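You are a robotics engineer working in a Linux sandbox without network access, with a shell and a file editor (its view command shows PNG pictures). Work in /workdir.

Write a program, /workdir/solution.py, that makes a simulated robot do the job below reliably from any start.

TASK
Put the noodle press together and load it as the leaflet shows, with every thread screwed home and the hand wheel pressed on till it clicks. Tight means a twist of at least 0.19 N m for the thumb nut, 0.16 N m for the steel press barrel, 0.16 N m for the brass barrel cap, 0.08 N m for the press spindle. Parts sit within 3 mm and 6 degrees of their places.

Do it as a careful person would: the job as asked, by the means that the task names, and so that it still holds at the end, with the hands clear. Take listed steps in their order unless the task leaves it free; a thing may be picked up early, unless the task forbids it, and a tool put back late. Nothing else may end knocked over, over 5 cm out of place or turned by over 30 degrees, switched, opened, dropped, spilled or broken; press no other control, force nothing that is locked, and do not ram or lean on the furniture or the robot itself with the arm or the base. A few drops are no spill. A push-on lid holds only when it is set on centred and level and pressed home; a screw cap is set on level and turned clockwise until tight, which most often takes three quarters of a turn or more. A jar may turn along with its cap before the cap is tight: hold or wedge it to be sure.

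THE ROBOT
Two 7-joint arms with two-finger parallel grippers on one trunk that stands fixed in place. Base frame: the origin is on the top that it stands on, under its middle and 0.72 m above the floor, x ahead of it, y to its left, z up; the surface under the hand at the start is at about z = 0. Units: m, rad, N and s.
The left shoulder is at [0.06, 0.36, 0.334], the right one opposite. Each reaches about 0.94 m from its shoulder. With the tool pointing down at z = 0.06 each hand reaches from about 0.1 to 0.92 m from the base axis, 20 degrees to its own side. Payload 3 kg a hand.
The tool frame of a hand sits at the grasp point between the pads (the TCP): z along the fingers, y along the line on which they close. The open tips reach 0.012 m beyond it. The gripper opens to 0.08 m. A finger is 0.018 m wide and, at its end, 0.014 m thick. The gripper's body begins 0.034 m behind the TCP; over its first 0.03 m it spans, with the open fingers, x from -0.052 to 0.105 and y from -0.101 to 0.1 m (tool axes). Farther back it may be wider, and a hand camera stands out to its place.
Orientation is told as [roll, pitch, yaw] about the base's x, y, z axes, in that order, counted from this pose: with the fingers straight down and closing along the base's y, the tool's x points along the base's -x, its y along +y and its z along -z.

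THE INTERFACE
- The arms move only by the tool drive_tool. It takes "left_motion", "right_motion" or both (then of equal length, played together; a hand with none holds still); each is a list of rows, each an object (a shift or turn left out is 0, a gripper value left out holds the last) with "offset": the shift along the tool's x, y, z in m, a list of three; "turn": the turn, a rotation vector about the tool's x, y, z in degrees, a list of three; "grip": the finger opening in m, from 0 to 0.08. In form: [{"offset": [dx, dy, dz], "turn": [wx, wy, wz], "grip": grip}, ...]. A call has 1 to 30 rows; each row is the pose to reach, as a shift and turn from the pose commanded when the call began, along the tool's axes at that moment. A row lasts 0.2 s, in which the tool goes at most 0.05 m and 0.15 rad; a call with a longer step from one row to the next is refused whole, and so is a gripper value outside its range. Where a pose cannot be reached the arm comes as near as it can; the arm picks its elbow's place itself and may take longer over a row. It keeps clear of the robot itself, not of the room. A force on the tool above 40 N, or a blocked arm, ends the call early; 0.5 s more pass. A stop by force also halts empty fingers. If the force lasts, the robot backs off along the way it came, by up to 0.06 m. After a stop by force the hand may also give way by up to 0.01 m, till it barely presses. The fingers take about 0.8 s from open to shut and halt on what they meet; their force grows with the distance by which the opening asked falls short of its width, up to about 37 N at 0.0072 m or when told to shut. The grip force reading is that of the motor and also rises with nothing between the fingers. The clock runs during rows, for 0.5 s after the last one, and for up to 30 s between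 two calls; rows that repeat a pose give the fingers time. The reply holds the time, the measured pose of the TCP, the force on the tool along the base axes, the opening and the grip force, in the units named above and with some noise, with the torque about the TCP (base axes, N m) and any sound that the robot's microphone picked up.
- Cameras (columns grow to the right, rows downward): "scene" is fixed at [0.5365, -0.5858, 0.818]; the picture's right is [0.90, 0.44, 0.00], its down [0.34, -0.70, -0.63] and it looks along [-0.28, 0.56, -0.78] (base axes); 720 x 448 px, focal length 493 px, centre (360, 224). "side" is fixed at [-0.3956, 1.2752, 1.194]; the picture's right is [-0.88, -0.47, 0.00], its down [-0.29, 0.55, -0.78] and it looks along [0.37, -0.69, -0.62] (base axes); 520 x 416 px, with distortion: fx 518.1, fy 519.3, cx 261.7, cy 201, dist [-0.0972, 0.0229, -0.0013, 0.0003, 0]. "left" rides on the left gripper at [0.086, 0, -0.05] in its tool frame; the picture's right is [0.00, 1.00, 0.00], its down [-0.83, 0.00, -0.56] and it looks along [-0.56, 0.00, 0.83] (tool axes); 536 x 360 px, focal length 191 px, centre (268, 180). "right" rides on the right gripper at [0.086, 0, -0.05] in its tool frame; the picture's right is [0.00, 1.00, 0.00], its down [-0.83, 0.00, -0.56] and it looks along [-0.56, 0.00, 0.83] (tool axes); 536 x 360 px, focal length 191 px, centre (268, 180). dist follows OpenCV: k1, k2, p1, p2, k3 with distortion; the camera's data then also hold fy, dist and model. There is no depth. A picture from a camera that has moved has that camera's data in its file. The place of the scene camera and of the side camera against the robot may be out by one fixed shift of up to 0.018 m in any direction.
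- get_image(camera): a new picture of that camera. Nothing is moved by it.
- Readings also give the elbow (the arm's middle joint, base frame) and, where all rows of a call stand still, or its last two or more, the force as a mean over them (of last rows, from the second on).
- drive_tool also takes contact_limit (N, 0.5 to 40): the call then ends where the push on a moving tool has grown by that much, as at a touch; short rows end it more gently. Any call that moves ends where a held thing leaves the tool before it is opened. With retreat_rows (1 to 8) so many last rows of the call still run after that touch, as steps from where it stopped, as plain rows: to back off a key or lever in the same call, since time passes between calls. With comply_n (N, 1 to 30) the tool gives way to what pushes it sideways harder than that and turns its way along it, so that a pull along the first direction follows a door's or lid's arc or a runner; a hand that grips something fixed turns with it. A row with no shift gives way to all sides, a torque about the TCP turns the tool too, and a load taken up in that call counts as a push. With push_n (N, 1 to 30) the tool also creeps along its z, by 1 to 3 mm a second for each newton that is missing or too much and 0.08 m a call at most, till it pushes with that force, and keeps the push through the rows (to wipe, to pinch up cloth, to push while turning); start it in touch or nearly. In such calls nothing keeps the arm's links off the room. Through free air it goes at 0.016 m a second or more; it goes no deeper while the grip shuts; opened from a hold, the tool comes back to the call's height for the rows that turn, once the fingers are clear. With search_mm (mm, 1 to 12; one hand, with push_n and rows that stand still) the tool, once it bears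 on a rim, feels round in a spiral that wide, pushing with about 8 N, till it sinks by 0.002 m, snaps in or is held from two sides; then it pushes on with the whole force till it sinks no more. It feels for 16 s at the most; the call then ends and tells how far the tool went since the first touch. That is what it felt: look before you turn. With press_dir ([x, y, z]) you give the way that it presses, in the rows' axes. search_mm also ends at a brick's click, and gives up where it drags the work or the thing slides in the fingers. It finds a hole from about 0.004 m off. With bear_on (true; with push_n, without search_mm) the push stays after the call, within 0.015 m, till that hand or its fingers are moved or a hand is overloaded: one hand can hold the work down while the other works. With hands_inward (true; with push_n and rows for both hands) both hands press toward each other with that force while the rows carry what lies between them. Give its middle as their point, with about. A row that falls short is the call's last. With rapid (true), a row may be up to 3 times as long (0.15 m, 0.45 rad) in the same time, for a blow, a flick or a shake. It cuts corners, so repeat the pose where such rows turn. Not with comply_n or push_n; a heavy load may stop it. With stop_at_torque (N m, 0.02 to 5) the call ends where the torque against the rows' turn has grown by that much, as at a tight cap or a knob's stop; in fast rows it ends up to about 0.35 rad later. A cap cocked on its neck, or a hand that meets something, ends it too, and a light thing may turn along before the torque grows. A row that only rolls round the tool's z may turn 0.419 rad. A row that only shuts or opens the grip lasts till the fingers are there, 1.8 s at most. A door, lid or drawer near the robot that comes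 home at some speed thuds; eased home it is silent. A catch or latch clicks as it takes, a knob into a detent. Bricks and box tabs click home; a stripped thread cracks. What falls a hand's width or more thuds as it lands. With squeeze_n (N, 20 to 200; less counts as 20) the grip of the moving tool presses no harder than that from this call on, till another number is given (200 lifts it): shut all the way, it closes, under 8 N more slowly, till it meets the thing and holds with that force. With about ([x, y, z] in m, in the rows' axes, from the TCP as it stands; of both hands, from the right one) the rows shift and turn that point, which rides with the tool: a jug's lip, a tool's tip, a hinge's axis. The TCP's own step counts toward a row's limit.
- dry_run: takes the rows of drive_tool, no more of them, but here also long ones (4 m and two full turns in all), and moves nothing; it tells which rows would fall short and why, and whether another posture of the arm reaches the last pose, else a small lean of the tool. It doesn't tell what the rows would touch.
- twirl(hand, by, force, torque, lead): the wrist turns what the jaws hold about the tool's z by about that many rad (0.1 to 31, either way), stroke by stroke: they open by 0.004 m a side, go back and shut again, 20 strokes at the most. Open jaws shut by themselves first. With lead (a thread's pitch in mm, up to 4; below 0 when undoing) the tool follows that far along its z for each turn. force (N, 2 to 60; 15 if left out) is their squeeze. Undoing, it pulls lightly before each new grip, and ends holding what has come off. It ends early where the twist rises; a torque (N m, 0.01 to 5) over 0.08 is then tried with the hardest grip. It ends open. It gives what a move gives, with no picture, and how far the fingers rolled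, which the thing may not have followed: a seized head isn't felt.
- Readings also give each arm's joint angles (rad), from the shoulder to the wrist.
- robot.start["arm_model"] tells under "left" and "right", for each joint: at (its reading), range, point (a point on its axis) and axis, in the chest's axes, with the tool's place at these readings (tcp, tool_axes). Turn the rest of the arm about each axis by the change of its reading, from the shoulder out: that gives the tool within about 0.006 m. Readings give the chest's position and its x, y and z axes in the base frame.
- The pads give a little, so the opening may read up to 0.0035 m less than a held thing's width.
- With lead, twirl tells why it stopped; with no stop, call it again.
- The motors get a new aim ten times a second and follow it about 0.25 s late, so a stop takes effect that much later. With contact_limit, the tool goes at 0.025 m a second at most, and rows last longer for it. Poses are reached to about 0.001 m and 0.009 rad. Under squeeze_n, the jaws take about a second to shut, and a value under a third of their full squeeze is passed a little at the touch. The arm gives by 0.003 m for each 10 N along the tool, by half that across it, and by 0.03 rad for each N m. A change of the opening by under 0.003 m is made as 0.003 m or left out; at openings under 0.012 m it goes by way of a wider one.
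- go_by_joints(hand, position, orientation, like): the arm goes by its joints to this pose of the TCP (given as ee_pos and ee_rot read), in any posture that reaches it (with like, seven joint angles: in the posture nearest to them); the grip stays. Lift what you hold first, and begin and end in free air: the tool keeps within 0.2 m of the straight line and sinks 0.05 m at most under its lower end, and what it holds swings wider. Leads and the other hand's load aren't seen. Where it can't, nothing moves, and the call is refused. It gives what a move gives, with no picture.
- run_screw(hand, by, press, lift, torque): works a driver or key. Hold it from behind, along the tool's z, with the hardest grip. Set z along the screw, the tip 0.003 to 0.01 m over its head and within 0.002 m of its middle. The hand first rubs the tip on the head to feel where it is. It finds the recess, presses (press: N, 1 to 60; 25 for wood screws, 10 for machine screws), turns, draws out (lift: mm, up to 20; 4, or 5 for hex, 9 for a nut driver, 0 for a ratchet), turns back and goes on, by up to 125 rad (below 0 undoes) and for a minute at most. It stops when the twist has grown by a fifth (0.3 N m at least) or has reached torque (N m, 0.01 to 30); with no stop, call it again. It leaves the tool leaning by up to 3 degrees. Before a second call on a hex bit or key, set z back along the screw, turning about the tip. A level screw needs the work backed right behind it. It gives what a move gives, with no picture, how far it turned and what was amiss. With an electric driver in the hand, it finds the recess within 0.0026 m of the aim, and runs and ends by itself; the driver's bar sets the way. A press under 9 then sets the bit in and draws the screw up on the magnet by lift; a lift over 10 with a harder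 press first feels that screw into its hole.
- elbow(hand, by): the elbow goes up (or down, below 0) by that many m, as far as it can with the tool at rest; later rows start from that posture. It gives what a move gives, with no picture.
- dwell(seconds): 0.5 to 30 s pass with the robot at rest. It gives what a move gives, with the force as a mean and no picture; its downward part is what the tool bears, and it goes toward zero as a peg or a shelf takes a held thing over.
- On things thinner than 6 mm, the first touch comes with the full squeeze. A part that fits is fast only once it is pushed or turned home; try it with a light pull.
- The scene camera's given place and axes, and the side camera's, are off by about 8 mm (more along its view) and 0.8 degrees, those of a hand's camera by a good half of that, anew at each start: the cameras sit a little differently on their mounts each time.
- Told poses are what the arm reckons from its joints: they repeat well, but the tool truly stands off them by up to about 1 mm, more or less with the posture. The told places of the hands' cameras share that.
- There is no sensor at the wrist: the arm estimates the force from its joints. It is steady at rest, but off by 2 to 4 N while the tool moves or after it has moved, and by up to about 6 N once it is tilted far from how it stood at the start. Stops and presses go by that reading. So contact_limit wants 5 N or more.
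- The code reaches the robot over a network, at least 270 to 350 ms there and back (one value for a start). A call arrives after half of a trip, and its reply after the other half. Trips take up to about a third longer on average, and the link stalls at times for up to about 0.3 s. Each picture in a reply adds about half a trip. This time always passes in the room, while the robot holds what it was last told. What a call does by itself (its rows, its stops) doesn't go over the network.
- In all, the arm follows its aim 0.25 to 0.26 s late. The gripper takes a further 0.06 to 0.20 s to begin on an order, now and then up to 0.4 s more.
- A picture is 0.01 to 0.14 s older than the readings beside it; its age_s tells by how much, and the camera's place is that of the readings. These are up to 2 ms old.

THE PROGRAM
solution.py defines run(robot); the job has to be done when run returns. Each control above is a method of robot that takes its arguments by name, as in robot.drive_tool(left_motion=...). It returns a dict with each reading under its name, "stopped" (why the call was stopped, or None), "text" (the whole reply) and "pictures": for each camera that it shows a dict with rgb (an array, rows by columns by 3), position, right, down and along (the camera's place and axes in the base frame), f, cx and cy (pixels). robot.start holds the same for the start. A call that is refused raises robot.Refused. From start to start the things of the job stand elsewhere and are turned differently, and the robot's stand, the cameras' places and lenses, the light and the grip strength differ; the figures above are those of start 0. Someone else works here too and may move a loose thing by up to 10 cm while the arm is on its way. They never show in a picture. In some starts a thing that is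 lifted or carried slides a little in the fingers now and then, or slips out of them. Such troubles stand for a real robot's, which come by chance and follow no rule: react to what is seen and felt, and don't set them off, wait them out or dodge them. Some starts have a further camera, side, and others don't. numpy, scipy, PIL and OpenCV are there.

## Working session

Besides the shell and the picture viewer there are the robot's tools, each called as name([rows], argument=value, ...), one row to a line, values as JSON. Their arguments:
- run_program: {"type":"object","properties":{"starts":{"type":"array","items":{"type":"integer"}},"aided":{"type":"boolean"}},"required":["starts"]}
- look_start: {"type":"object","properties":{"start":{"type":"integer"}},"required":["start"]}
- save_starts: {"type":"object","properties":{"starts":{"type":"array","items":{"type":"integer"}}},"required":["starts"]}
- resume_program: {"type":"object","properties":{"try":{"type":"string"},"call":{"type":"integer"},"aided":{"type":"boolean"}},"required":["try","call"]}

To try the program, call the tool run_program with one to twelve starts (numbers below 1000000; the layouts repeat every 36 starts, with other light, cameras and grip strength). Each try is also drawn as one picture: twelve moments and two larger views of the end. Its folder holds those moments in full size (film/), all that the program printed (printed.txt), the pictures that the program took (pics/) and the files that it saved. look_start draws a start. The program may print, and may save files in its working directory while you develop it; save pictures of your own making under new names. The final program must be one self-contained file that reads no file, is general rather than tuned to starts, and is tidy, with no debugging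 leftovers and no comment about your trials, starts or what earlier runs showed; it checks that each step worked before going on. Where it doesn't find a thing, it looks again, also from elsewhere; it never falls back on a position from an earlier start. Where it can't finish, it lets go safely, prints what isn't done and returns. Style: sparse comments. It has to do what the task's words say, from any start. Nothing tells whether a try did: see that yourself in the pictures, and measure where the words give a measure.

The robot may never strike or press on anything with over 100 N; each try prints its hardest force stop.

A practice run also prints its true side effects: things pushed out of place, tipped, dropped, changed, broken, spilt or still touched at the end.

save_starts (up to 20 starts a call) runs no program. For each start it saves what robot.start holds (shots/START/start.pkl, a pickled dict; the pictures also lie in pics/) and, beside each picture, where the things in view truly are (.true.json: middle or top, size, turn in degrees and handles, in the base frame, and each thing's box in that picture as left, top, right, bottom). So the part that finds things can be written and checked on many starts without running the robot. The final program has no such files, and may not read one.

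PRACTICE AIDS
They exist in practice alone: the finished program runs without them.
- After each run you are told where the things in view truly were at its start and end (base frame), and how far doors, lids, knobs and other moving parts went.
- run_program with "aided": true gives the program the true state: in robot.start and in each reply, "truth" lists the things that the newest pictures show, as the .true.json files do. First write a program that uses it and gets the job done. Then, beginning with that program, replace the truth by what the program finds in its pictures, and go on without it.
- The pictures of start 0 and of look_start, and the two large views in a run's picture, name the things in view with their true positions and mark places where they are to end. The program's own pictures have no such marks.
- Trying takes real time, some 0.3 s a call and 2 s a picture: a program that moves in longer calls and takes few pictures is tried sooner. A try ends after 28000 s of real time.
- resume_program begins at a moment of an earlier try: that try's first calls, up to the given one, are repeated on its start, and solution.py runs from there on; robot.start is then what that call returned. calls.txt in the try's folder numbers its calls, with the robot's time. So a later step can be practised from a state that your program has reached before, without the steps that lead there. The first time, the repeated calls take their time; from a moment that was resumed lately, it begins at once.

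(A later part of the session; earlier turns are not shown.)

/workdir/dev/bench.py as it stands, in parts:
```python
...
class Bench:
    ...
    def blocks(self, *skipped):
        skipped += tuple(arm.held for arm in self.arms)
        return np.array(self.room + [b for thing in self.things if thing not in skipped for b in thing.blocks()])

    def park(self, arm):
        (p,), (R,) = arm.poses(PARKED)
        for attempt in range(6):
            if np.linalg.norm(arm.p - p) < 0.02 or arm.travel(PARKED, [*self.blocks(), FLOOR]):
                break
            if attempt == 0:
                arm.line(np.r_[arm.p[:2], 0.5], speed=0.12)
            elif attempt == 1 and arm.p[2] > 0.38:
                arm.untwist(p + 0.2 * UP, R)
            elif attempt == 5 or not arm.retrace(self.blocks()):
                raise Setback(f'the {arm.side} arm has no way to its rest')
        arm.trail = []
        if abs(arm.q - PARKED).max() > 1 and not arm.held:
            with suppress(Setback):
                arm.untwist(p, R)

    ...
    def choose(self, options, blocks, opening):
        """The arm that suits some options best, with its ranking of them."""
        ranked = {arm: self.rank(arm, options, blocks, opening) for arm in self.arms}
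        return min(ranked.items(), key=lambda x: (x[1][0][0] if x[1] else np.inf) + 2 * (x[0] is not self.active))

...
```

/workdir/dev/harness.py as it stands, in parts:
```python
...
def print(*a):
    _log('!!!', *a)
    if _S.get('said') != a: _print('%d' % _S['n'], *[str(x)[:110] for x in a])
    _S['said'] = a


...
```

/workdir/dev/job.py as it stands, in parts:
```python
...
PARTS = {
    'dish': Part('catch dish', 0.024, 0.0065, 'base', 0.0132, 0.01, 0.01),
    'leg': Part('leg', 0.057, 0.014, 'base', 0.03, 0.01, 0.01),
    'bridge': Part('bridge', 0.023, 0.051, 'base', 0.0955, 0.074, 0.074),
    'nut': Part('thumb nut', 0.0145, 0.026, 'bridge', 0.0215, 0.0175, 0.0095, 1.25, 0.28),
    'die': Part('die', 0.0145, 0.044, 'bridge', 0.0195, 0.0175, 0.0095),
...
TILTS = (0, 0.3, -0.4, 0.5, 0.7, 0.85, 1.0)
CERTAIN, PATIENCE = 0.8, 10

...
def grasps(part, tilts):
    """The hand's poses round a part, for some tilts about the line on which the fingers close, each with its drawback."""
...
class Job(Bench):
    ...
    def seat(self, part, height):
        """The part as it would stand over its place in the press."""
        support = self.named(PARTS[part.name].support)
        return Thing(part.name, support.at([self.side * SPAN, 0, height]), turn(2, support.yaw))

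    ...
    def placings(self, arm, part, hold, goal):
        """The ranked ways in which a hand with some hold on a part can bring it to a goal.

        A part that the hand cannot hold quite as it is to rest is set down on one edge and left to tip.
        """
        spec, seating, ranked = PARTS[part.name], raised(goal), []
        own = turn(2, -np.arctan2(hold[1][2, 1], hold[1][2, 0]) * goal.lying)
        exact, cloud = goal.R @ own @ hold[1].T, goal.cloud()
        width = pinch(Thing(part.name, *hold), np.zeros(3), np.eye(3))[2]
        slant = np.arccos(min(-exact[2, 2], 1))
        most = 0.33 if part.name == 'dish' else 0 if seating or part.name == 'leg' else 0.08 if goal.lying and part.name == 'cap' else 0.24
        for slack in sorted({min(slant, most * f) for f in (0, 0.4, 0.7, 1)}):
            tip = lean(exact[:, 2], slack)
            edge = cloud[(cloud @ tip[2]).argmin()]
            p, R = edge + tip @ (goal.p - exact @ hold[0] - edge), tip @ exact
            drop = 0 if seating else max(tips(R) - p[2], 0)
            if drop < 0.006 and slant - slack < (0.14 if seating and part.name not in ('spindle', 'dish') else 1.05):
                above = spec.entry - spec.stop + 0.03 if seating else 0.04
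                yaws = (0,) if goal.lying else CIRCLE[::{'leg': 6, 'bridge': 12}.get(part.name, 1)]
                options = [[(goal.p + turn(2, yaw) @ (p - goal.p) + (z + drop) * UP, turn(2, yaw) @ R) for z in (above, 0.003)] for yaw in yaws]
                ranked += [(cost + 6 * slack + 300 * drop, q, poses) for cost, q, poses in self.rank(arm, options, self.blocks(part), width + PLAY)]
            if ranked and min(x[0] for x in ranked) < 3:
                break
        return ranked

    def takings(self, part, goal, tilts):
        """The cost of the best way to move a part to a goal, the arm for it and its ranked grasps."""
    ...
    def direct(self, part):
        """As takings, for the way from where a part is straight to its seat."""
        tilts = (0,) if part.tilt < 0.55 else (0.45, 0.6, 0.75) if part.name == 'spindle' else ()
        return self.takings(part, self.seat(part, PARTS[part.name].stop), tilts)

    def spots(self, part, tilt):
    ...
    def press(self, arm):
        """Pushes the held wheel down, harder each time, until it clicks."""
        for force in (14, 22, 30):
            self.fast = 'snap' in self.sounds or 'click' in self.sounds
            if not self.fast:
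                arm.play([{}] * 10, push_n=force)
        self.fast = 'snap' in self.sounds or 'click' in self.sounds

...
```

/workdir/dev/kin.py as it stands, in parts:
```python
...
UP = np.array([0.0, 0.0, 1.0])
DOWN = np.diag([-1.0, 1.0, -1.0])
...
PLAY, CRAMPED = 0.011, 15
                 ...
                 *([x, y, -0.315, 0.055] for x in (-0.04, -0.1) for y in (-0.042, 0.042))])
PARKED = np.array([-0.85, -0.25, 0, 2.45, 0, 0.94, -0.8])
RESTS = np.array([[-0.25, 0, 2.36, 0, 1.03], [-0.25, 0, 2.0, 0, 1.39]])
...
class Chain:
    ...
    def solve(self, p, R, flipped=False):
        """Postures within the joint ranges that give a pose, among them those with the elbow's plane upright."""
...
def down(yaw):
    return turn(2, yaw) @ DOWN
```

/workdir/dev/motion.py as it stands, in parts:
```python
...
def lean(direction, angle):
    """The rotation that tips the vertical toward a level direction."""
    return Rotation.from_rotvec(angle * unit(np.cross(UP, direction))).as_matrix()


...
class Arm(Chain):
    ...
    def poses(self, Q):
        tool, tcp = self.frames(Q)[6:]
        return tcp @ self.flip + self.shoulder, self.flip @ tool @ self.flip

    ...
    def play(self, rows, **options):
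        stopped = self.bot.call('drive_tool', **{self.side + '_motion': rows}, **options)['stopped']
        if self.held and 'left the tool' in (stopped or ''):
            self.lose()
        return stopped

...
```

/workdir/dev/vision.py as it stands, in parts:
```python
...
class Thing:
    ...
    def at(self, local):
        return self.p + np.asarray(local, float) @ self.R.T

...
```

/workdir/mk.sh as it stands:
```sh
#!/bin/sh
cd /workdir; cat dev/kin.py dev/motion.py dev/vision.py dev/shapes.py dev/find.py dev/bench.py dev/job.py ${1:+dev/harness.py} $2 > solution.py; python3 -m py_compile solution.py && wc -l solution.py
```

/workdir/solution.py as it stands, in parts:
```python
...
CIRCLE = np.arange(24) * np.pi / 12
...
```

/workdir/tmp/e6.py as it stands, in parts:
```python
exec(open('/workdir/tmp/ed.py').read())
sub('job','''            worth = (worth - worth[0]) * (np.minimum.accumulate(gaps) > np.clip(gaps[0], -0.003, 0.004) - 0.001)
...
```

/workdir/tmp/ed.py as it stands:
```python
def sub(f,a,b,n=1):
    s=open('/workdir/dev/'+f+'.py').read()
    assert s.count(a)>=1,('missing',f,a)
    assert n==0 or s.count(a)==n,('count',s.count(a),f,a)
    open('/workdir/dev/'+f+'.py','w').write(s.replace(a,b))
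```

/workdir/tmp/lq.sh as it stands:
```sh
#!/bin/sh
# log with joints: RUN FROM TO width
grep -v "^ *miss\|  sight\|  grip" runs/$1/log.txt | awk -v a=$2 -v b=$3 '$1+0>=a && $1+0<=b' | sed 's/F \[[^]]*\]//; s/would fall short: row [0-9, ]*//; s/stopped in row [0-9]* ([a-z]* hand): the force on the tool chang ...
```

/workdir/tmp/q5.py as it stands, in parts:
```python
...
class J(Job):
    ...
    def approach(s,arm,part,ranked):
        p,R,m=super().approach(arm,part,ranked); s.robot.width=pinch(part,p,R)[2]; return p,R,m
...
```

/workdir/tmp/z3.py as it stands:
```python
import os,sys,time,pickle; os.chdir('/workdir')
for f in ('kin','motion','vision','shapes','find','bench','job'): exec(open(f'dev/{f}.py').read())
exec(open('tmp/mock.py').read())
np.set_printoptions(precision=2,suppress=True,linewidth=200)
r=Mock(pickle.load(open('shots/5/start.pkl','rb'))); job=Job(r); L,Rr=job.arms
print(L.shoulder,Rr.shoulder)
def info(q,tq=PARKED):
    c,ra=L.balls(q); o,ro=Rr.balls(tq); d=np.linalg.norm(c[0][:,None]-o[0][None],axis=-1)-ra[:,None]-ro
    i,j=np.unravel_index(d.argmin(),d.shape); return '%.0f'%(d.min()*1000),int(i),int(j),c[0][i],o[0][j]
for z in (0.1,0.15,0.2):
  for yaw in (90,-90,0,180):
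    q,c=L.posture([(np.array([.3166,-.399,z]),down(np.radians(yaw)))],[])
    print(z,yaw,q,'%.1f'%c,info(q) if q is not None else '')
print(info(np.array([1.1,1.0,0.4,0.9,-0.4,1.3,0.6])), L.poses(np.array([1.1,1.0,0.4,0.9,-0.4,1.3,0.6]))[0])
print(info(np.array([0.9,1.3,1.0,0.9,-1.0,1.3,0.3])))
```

```bash
cd /workdir && cat >> tmp/z3.py <<'E'
(p,),(R,)=Rr.poses(PARKED); Q=Rr.solve(p,R); Q=Q[(abs(Q[:,2])<1.5)&(abs(Q[:,0])<1.5)]; print(p); print(Q[np.argsort(Q[:,0])])
E
python3 tmp/z3.py | tail -22; grep -h "travel" runs/027*/log.txt | sed 's/F \[[^]]*\]//' | grep " 35[0-9]\.[0-9]* *-*69[0-9]\.[0-9]* *29" | sed 's/.*q \[//' | awk '{print $1}' | sort -n | uniq -c
```

```text
 [-1.25 -0.27  0.39  2.45  0.13  0.95 -0.9 ]
 [-1.05 -0.26  0.2   2.45  0.06  0.94 -0.85]
 [-0.85 -0.25 -0.    2.45 -0.    0.94 -0.8 ]
 [-0.84 -0.25 -0.01  2.45 -0.    0.94 -0.8 ]
 [-0.63 -0.26 -0.22  2.45 -0.07  0.94 -0.75]
 [-0.43 -0.27 -0.41  2.45 -0.13  0.95 -0.7 ]
 [-0.26 -0.3  -0.57  2.45 -0.2   0.96 -0.65]
 [-0.11 -0.33 -0.71  2.44 -0.26  0.97 -0.6 ]
 [ 0.01 -0.37 -0.83  2.44 -0.33  0.98 -0.55]
 [ 0.11 -0.42 -0.92  2.43 -0.39  1.   -0.5 ]
 [ 0.2  -0.47 -1.    2.43 -0.46  1.03 -0.45]
 [ 0.27 -0.52 -1.06  2.42 -0.52  1.05 -0.4 ]
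 [ 0.34 -0.58 -1.11  2.42 -0.59  1.09 -0.35]
 [ 0.39 -0.65 -1.15  2.41 -0.65  1.13 -0.3 ]
 [ 0.45 -0.72 -1.18  2.4  -0.72  1.17 -0.25]
 [ 0.49 -0.8  -1.2   2.39 -0.79  1.23 -0.2 ]
 [ 0.54 -0.88 -1.22  2.38 -0.86  1.29 -0.15]
 [ 0.59 -0.98 -1.23  2.37 -0.93  1.36 -0.1 ]
 [ 0.64 -1.09 -1.23  2.36 -1.    1.45 -0.05]
 [ 0.69 -1.22 -1.23  2.35 -1.08  1.55  0.  ]
 [ 0.75 -1.36 -1.21  2.34 -1.17  1.68  0.05]
 [ 0.82 -1.54 -1.17  2.33 -1.27  1.84  0.1 ]]
      1 -1.3
      2 -1.2
      1 -1.1
      1 -0.9
      3 -0.7
      9 -0.6
      1 -0.5
     11 -0.4
      7 -0.3
     10 -0.2
      5 -0.1
      2 0.
      2 0.1
      1 0.4
      1 0.7
```

```bash
cd /workdir && python3 - <<'E'
exec(open('/workdir/tmp/ed.py').read())
sub('kin', "PARKED = np.array([-0.85, -0.25, 0, 2.45, 0, 0.94, -0.8])", "PARKED = np.array([-0.26, -0.3, -0.57, 2.45, -0.2, 0.96, -0.65])")
sub('bench', "if abs(arm.q - PARKED).max() > 1 and not arm.held:", "if abs(arm.q - PARKED).max() > 0.4 and not arm.held:")
sub('job', """            if drop < 0.006 and slant - slack < (0.14 if seating and part.name not in ('spindle', 'dish') else 1.05):
""", """            if drop < 0.006 and slant - slack < (0.45 if seating and part.name not in ('spindle', 'dish') else 1.05):
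""")
sub('job', """        tilts = (0,) if part.tilt < 0.55 else (0.45, 0.6, 0.75) if part.name == 'spindle' else ()
        return self.takings(part, self.seat(part, PARTS[part.name].stop), tilts)
""", """        seat = self.seat(part, PARTS[part.name].stop)
        best = self.takings(part, seat, (0,) if part.tilt < 0.55 else (0.45, 0.6, 0.75) if part.name == 'spindle' else ())
        if best[0] > SLANTED and part.tilt < 0.55:
            cost, *way = self.takings(part, seat, (0.3, -0.3))
            best = min(best, (cost + SLANTED, *way), key=lambda x: x[0])
        return best
""")
sub('job', "CERTAIN, PATIENCE = 0.8, 10", "CERTAIN, PATIENCE, SLANTED = 0.8, 10, 8")
sub('job', "arm.play([{}] * 10, push_n=force)", "arm.play([{}] * 10, push_n=force, press_dir=list(-arm.R[2]))")
E
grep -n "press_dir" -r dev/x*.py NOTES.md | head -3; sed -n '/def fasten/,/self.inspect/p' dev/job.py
```

```text
    def fasten(self, part):
        """Takes a part that sits on its thread or peg from above, and screws or presses it down."""
        spec, above = PARTS[part.name], self.offset(part)[1]
        part.R = turn(2, part.yaw)
        options = [[(p + 0.055 * UP, R), (p + 0.001 * UP, R)] for p, R, _ in grasps(part, (0,))]
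        arm, ranked = self.choose(options, self.blocks(part), spec.width + PLAY)
        p, R = part.at([0, 0, spec.grip + 0.001]), arm.R
        if arm is not self.active or R[2, 2] > -0.998 or np.linalg.norm((arm.p - p)[:2]) > 0.01:
            p, R, _ = self.approach(arm, part, ranked)
        R = down(np.arctan2(-R[1, 0], -R[0, 0]))
        arm.move(p + 0.025 * UP, R, grip=spec.width + PLAY, rest=2)
        arm.lower(p, R)
        if part.name == 'wheel':
            arm.grip(0)
            self.press(arm)
            arm.grip(spec.width + PLAY)
            self.fast = self.fast or above < 0.0008
        else:
            turns = float(np.clip(above / spec.pitch * 2000 * np.pi + 6, 6, 31))
            reply = self.call('twirl', hand=arm.side, by=turns, force=15, torque=spec.twist, lead=spec.pitch)
            stopped = 'torque asked for' in (reply['stopped'] or '')
            # A thread that is tight from the first stroke on gives no rise in the twist.
            self.fast = self.tight and (stopped or above < 0.0015)
            self.tight = stopped or self.fast
        self.inspect(arm, part)
```

```bash
cd /workdir && python3 - <<'E'
exec(open('/workdir/tmp/ed.py').read())
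sub('job', """        options = [[(p + 0.055 * UP, R), (p + 0.001 * UP, R)] for p, R, _ in grasps(part, (0,))]
        arm, ranked = self.choose(options, self.blocks(part), spec.width + PLAY)
        p, R = part.at([0, 0, spec.grip + 0.001]), arm.R
        if arm is not self.active or R[2, 2] > -0.998 or np.linalg.norm((arm.p - p)[:2]) > 0.01:
            p, R, _ = self.approach(arm, part, ranked)
        R = down(np.arctan2(-R[1, 0], -R[0, 0]))
""", """        p, best = part.at([0, 0, spec.grip + 0.001]), (np.inf, self.active, [])
        for angle in (0, 0.03, 0.05):
            if best[0] > SLANTED:
                tips = [lean(hand.shoulder - p, angle) for hand in self.arms] if angle else [np.eye(3)]
                options = [[(p + z * UP, tip @ down(yaw)) for z in (0.054, 0, -above)] for tip, yaw in product(tips, CIRCLE)]
                arm, ranked = self.choose(options, self.blocks(part), spec.width + PLAY)
                best = min(best, (ranked[0][0] + 250 * angle if ranked else np.inf, arm, ranked), key=lambda x: x[0])
        cost, arm, ranked = best
        R = down(np.arctan2(-arm.R[1, 0], -arm.R[0, 0]))
        if cost > 7.5 or arm is not self.active or arm.R[2, 2] > -0.998 or np.linalg.norm((arm.p - p)[:2]) > 0.01:
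            p, R, _ = self.approach(arm, part, ranked)
""".replace('tips', 'leans').replace('tip @', 'tip @'))
E
export OMP_NUM_THREADS=1; python3 tmp/q5.py "[41]" v 2>&1 | tail -30 | cut -c1-400 &  python3 tmp/q5.py "[52,67]" v 2>&1 | tail -30 | cut -c1-400; wait
```

```text
Traceback (most recent call last):
  File "/workdir/tmp/q5.py", line 57, in <module>
    for arm in sorted(job.arms,key=lambda arm:-arm.outward*arm.p[1]): job.park(arm)
                                                                      ~~~~~~~~^^^^^
  File "<string>", line 61, in park
  File "<string>", line 219, in untwist
  File "<string>", line 25, in call
AttributeError: 'M' object has no attribute 'go_by_joints'
Traceback (most recent call last):
  File "/workdir/tmp/q5.py", line 57, in <module>
    for arm in sorted(job.arms,key=lambda arm:-arm.outward*arm.p[1]): job.park(arm)
                                                                      ~~~~~~~~^^^^^
  File "<string>", line 61, in park
  File "<string>", line 219, in untwist
  File "<string>", line 25, in call
AttributeError: 'M' object has no attribute 'go_by_joints'
```

```bash
cd /workdir && cat >> tmp/mock.py <<'E'
    def go_by_joints(s,hand,position,orientation,like):
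        Q=s.ch[hand].solve(np.array(position),Rotation.from_euler('xyz',orientation).as_matrix()@DOWN); s.r=dict(s.r)
        s.r[hand+'_ee_pos']=np.array(position); s.r[hand+'_ee_rot']=np.array(orientation); s.r[hand+'_joint angles']=Q[np.linalg.norm(Q-like,axis=1).argmin()]; s.r['t']+=3
        return s.r
E
export OMP_NUM_THREADS=1; python3 tmp/q5.py "[41]" v 2>&1 | tail -30 | cut -c1-400 &  python3 tmp/q5.py "[52,67]" v 2>&1 | tail -30 | cut -c1-400; wait
```

```text
41 5 OK cpu 48 sim 1745 calls 651 pics 174 l r l r relay bridge 0 l l relay nut 0 r l r relay die 0 l r r relay barrel 0 l r relay dough 0 l r relay piston 0 l r relay cap 0 l r r
52 16 OK cpu 73 sim 1595 calls 609 pics 166 l l l l l l r relay die 0 l r relay ring 0 l r relay barrel 0 l r relay dough 0 l l r relay cap 0 l l relay spindle 80 r r
67 31 OK cpu 37 sim 1625 calls 626 pics 169 r l l l l relay nut 0 l l l relay die 0 l r relay ring 0 l r relay barrel 0 l r relay dough 0 l r relay piston 0 l r relay cap 0 l l r
```

```bash
cd /workdir && ./mk.sh dev
```

```text
1928 solution.py
```

run_program(starts=[41,52], aided=true)

```text
start 41: the program ran to its end; ended at 5449 s after 2268 calls; force stops 1, the hardest at 48 N; side effects: none; picture: runs/030_start41/film.png
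truly, at the start (base frame, m): press leg middle [0.353, -0.182, 0.048], turned -67.0 degrees; press leg middle [0.372, -0.228, 0.048], turned -67.0 degrees; green catch dish middle [0.24, -0.257, 0.011], turned 34.0 degrees; blue press bridge middle [0.425, -0.44, 0.01], turned 80.0 degrees; pierced brass die middle [0.294, -0.555, 0.004], turned -123.0 degrees; red seal ring middle [0.358, -0.749, 0.004], turned -137.0 degrees; rice dough plug middle [0.096, -0.551, 0.017], turned -6.0 degrees; wooden piston middle [0.2, -0.645, 0.011], turned -175.0 degrees; thumb nut middle [0.105, -0.217, 0.008], turned 6.0 degrees; thumb nut middle [0.101, -0.124, 0.008], turned -80.0 degrees; steel press barrel middle [0.494, -0.763, 0.032], turned 127.0 degrees; brass barrel cap middle [0.158, -0.462, 0.013], turned 130.0 degrees; press spindle middle [0.509, -0.152, 0.011], turned -149.0 degrees; black hand wheel middle [0.383, -0.585, 0.009], turned -34.0 degrees; pan support middle [0.357, -0.031, 0.048], turned 0.0 degrees; pan support middle [0.357, 0.013, 0.048], turned 0.0 degrees
truly, at the end (base frame, m): press leg middle [0.336, -0.227, 0.021], turned 108.0 degrees; press leg middle [0.295, -0.1, 0.046], turned -50.0 degrees; green catch dish middle [0.316, -0.4, 0.021], turned 34.0 degrees; blue press bridge middle [0.344, -0.153, 0.031], turned -72.0 degrees; rice dough plug middle [0.368, -0.146, 0.028], turned -55.0 degrees; thumb nut middle [0.331, -0.088, 0.043], turned 105.0 degrees; thumb nut middle [0.372, -0.215, 0.018], turned 108.0 degrees; steel press barrel middle [0.376, -0.142, 0.029], turned 119.0 degrees; brass barrel cap middle [0.41, -0.131, 0.027], turned 106.0 degrees; press spindle middle [0.435, -0.122, 0.025], turned -57.0 degrees;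 black hand wheel middle [0.383, -0.585, 0.009], turned -34.0 degrees; leaflet middle [0.605, -0.442, 0.121], turned -90.0 degrees
303 thumb nut: it was not where it had been
981 barrel cap: the right arm was held up on its way
1068 spindle: the right hand did not get where it was sent
1278 spindle: the right arm was held up on its way
1467 spindle: the fingers met something on their way down
1638 spindle: it was not where it had been
1791 spindle: it is nowhere to be seen
1950 spindle: it was not where it had been
2110 spindle: no hand could take it where it lay
2268 not done: spindle, hand wheel
t 5448 cpu 1544 rss 319

start 52: the program ran to its end; ended at 2396 s after 1061 calls; force stops 0; side effects: none; picture: runs/030_start52/film.png
truly, at the start (base frame, m): press leg middle [0.449, -0.07, 0.048], turned -85.0 degrees; press leg middle [0.453, -0.12, 0.048], turned -85.0 degrees; green catch dish middle [0.035, -0.156, 0.011], turned 34.0 degrees; blue press bridge middle [0.437, -0.298, 0.01], turned -88.0 degrees; pierced brass die middle [0.203, -0.598, 0.004], turned 72.0 degrees; red seal ring middle [0.188, -0.518, 0.004], turned -54.0 degrees; rice dough plug middle [0.483, -0.605, 0.017], turned -125.0 degrees; wooden piston middle [0.191, -0.148, 0.011], turned -23.0 degrees; thumb nut middle [0.203, -0.052, 0.008], turned -91.0 degrees; thumb nut middle [0.26, -0.115, 0.008], turned 160.0 degrees; steel press barrel middle [0.101, -0.605, 0.032], turned -67.0 degrees; brass barrel cap middle [0.277, -0.512, 0.013], turned -85.0 degrees; press spindle middle [0.51, 0.011, 0.011], turned 161.0 degrees; black hand wheel middle [0.395, -0.489, 0.009], turned 148.0 degrees; leg rack middle [0.453, -0.12, 0.011], turned -85.0 degrees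; pan support middle [0.357, 0.069, 0.048], turned 0.0 degrees
truly, at the end (base frame, m): press leg middle [0.315, -0.232, 0.053], turned -93.0 degrees; press leg middle [0.315, -0.368, 0.053], turned -92.0 degrees; green catch dish middle [0.315, -0.301, 0.021], turned 44.0 degrees; blue press bridge middle [0.315, -0.301, 0.084], turned -89.0 degrees; pierced brass die middle [0.315, -0.3, 0.088], turned 163.0 degrees; red seal ring middle [0.315, -0.3, 0.096], turned 73.0 degrees; rice dough plug middle [0.315, -0.301, 0.109], turned -81.0 degrees; wooden piston middle [0.315, -0.301, 0.137], turned -32.0 degrees; thumb nut middle [0.315, -0.232, 0.091], turned -89.0 degrees; thumb nut middle [0.315, -0.368, 0.091], turned 63.0 degrees; steel press barrel middle [0.315, -0.301, 0.118], turned 55.0 degrees; brass barrel cap middle [0.315, -0.301, 0.153], turned -46.0 degrees; press spindle middle [0.315, -0.301, 0.18], turned 98.0 degrees; black hand wheel middle [0.315, -0.301, 0.207], turned 150.0 degrees; small dough ball middle [0.22, -0.945, 0.021], turned -70.0 degrees; small dough ball middle [0.14, -0.945, 0.021], turned -170.0 degrees
690 dough: it is not in the fingers
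1061 the press is built and loaded
t 2396 cpu 145 rss 259
```

```bash
cd /workdir && tmp/lq.sh 030_start41 965 990 210 | grep -v "roll\|refit"; echo ......; tmp/lq.sh 030_start41 1030 1075 210 | grep -v "roll"
```

```text
 965 2193.5    travel l [354.5 694.7 293.3] [-0.  0.  2.]  open 79.9 0N q[-0.5 -0.3 -0.3  2.5 -0.1  0.9 -0.7]  
 967 2195.9    travel r [ 158.8 -460.5  118.2] [ -0.  49. -60.]  open 79.9 0N q[-0.5 -0.2 -0.4  3.   0.   1.2  0.1]  
 968 2199.8    travel r [ 158.4 -461.7   67.8] [  0.  49. -60.]  open 79.9 0N q[-0.5  0.1 -0.4  2.9  0.2  1.  -0. ]  
 972 2204.8    take r [ 158.1 -461.5   42.9] [  0.  49. -60.]  open 65.0 0N q
 973 2206.1    take r [ 157.2 -461.5   18.4] [  0.  49. -60.]  open 65.0 0N q{'contact_limit': 9} 
 975 2210.3    take r [ 156.8 -461.2   62.7] [  0.  49. -60.]  open 52.8 32N q
 976 2211.9 feel 1.08 moved [ 0.  0. -0.] [-0.  0. -0.] cap p[ 157.  -462.2   44.2] yaw -0.0 tilt 0.0 TRUE c[ 157. -462.   57.] foot 44 yaw 130.0 tilt 0 view 194
 976 2211.9 took with right goal cap p[480.  -58.8   0. ] yaw 0.0 tilt 0.0 TRUE c[ 157. -462.   57.] fo hold [-14.1   0.   11.9]
 976 2211.9 DELIVER right
 978 2211.9    travel r [ 156.  -461.5  173.4] [  0.  49. -60.]  open 52.8 32N q[-0.6 -0.4 -0.4  3.  -0.   1.4  0.2]  
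 979 2215.4    travel r [477.9 -55.9 208.9] [ -0.  48. -15.]  open 52.8 32N q[0.2 0.5 0.2 1.8 0.4 1.6 0.6]  
 980 2219.7    travel r [470.8 -57.9  80. ] [  0.  49. -15.]  open 52.8 32N q[0.3 0.7 0.2 1.8 0.4 1.3 0.5]  stopped in row 8 (right hand): the arm was blocked (hand on something outside)
 981 2222.9    travel r [479.  -58.2 101.4] [  0.  49. -15.]  open 52.8 32N q[0.2 0.6 0.2 1.8 0.4 1.4 0.5]  
 981 2224.4 !!! barrel cap: the right arm was held up on its way
 981 2224.4 DELIVER right
 983 2224.4    travel r [479.  -58.2 181.1] [  0.  49. -15.]  open 52.8 32N q[0.2 0.5 0.2 1.8 0.4 1.5 0.6]  
 984 2228.7    travel r [ 180.9 -140.1  138.2] [-0. 49. 75.]  open 52.8 32N q[ 0.6  0.1  0.6  2.6 -0.1  1.3 -0. ]  
 985 2232.8    travel r [ 179.5 -139.    58.6] [ 0. 49. 75.]  open 52.8 32N q[ 0.6  0.3  0.5  2.6 -0.3  1.1  0.1] {'contact_limit': 15} 
 987 2238.2 feel 1.13 moved [ 0.  0. -0.] [-0.  0.  0.] cap p[ 179.7 -138.9   39.8] yaw 135.1 tilt 0.2 TRUE c[ 179. -138.   53.] foot 40 yaw -95.0 tilt 0 view 195
 988 2238.2    deliver r [ 180.2 -138.1   26.3] [-0. 49. 75.]  open 52.8 32N q
 989 2240.5    deliver r [ 179.5 -138.4   18.6] [ 0. 49. 75.]  open 52.8 32N q{'contact_limit': 6} CONTACT
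......
1034 2315.1 refit 1.15 barrel p[ 316.  -399.8   85.1] yaw 60.9 tilt 0.1 TRUE c[ 315. -401.  118.] foot 86 yaw -170.0 tilt 0 
1034 2315.1 refit 1.11 cap p[ 316.1 -400.   144.5] yaw 165.9 tilt 0.3 TRUE c[ 315. -401.  157.] foot 144 yaw -64.0 tilt 0 
1034 2315.1 FASTEN cap p[ 316.1 -400.   144.5] yaw 165.9 tilt 0.3 TRUE c[ 315. -401.  157.] foot 144 yaw -64.0 tilt 0 [0.1 5.2]
1035 2315.1    fasten l [ 316.3 -400.9  184.8] [ -0.   0. -75.]  open 64.7 0N q
1036 2317.6    fasten l [ 315.4 -400.9  159.9] [  0.   0. -74.]  open 64.7 0N q{'contact_limit': 9} 
1038 2394.0    inspect l [ 315.3 -400.   186.2] [  0.   1. 166.]  open 67.6 0N q
1039 2395.4    inspect l [ 315.4 -400.2  211.7] [  0.   1. 166.]  open 79.7 0N q
1044 2402.6 refit 1.14 barrel p[ 316.2 -399.5   85.7] yaw 60.9 tilt 0.1 TRUE c[ 315. -401.  118.] foot 86 yaw -167.0 tilt 0 
1044 2402.6 refit 1.05 cap p[ 316.1 -399.6  140.3] yaw 165.9 tilt 0.3 TRUE c[ 315. -401.  153.] foot 140 yaw -55.0 tilt 0 
1044 2402.6 FASTEN cap p[ 316.1 -399.6  140.3] yaw 165.9 tilt 0.3 TRUE c[ 315. -401.  153.] foot 140 yaw -55.0 tilt 0 [0.2 0.4]
1045 2402.6    fasten l [ 315.  -400.1  180.3] [  0.   0. 166.]  open 64.5 0N q
1046 2405.2    fasten l [ 315.7 -400.3  156.3] [  0.   0. 166.]  open 64.5 0N q{'contact_limit': 9} 
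1048 2421.0    inspect l [ 315.4 -400.5  185.7] [  0.  -0. 154.]  open 67.8 0N q
1049 2422.4    inspect l [ 315.2 -400.2  210.2] [  0.  -0. 154.]  open 79.8 0N q
1054 2429.6 refit 1.15 barrel p[ 316.4 -399.6   85.5] yaw 60.9 tilt 0.1 TRUE c[ 315. -401.  118.] foot 86 yaw -170.0 tilt 0 
1054 2429.6 refit 1.06 cap p[ 316.3 -399.7  140.1] yaw 165.9 tilt 0.1 TRUE c[ 315. -401.  153.] foot 140 yaw -61.0 tilt 0 
1054 2429.6 === BUILD ('spindle', 0) cpu 116
1054 2429.6 TAKE spindle p[ 483.5 -167.     5.6] yaw 30.4 tilt 80.0 TRUE c[ 509. -152.   11.] foot -7 yaw -149.0 tilt 80 {}
1056 2429.6    travel l [309.4 -29.  326.2] [  0.   0. 169.]  open 79.8 0N q[ 0.9 -0.2  0.1  2.4  0.   1.  -2.4]  
1057 2434.3    travel l [520.3 330.2 328.2] [  0.  -0. -66.]  open 79.8 0N q[ 0.3 -0.3 -0.2  2.4 -0.1  1.  -1. ]  
1058 2439.3    travel l [505.8 478.3 327.8] [  0.  -0. -22.]  open 79.8 0N q[ 0.1 -0.3 -0.3  2.4 -0.1  1.  -0.6]  
1059 2441.8    travel l [355.1 694.9 292.9] [-0. -0.  2.]  open 79.8 0N q[-0.2 -0.3 -0.6  2.5 -0.2  1.  -0.6]  
1061 2444.4    travel r [ 367.2 -705.2  327.2] [-0.  0. -3.]  open 79.8 0N q[-0.4 -0.3 -0.4  2.4 -0.1  1.  -0.7]  
1062 2446.5    travel r [ 473.  -155.8  328.9] [ 0. -0. 29.]  open 79.8 0N q[ 0.2 -0.3  0.3  2.4  0.1  1.  -0.1]  
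1063 2450.8    travel r [ 519.2 -145.9  179.1] [-0. 43. 30.]  open 79.8 0N q[ 0.2  0.5  0.3  1.7 -0.2  1.7  0. ]  
1064 2453.2    travel r [ 518.8 -145.6   69.5] [-0. 43. 30.]  open 79.8 0N q[ 0.2  0.7  0.2  1.7 -0.2  1.5  0.1]  
1066 2456.6 refit 1.55 spindle p[ 483.2 -168.     5.6] yaw 30.9 tilt 80.9 TRUE c[ 509. -152.   11.] foot -7 yaw -149.0 tilt 80 
1068 2458.9    take r [ 520.2 -145.7   64.4] [-0. 43. 30.]  open 35.4 0N qstopped in row 2 (right hand): the arm was blocked (hand on something outside)
1068 2460.1 !!! spindle: the right hand did not get where it was sent
1068 2460.1 TAKE spindle p[ 483.2 -168.     5.6] yaw 30.9 tilt 80.9 TRUE c[ 509. -152.   11.] foot -7 yaw -149.0 tilt 80 {}
1070 2460.1    travel r [ 520.1 -146.2  213.9] [-0. 43. 30.]  open 35.4 0N q[ 0.2  0.5  0.3  1.7 -0.1  1.7  0. ]  
1071 2463.0    travel r [ 474.2 -154.6  327.5] [-0. -0. 30.]  open 35.4 0N q[ 0.2 -0.3  0.3  2.4  0.1  1.  -0.1]  
1072 2465.4    travel r [ 474.2 -155.9  326.8] [-0.  0. 29.]  open 35.4 0N q[ 0.2 -0.3  0.3  2.4  0.1  1.  -0.1]  
1073 2466.7    travel r [ 518.8 -145.1  179. ] [ 0. 43. 31.]  open 35.4 0N q[ 0.2  0.5  0.3  1.7 -0.2  1.7  0. ]  
1074 2469.2    travel r [ 518.9 -146.6   69.2] [-0. 43. 31.]  open 79.9 0N q[ 0.2  0.7  0.2  1.7 -0.2  1.5  0.1]  
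```

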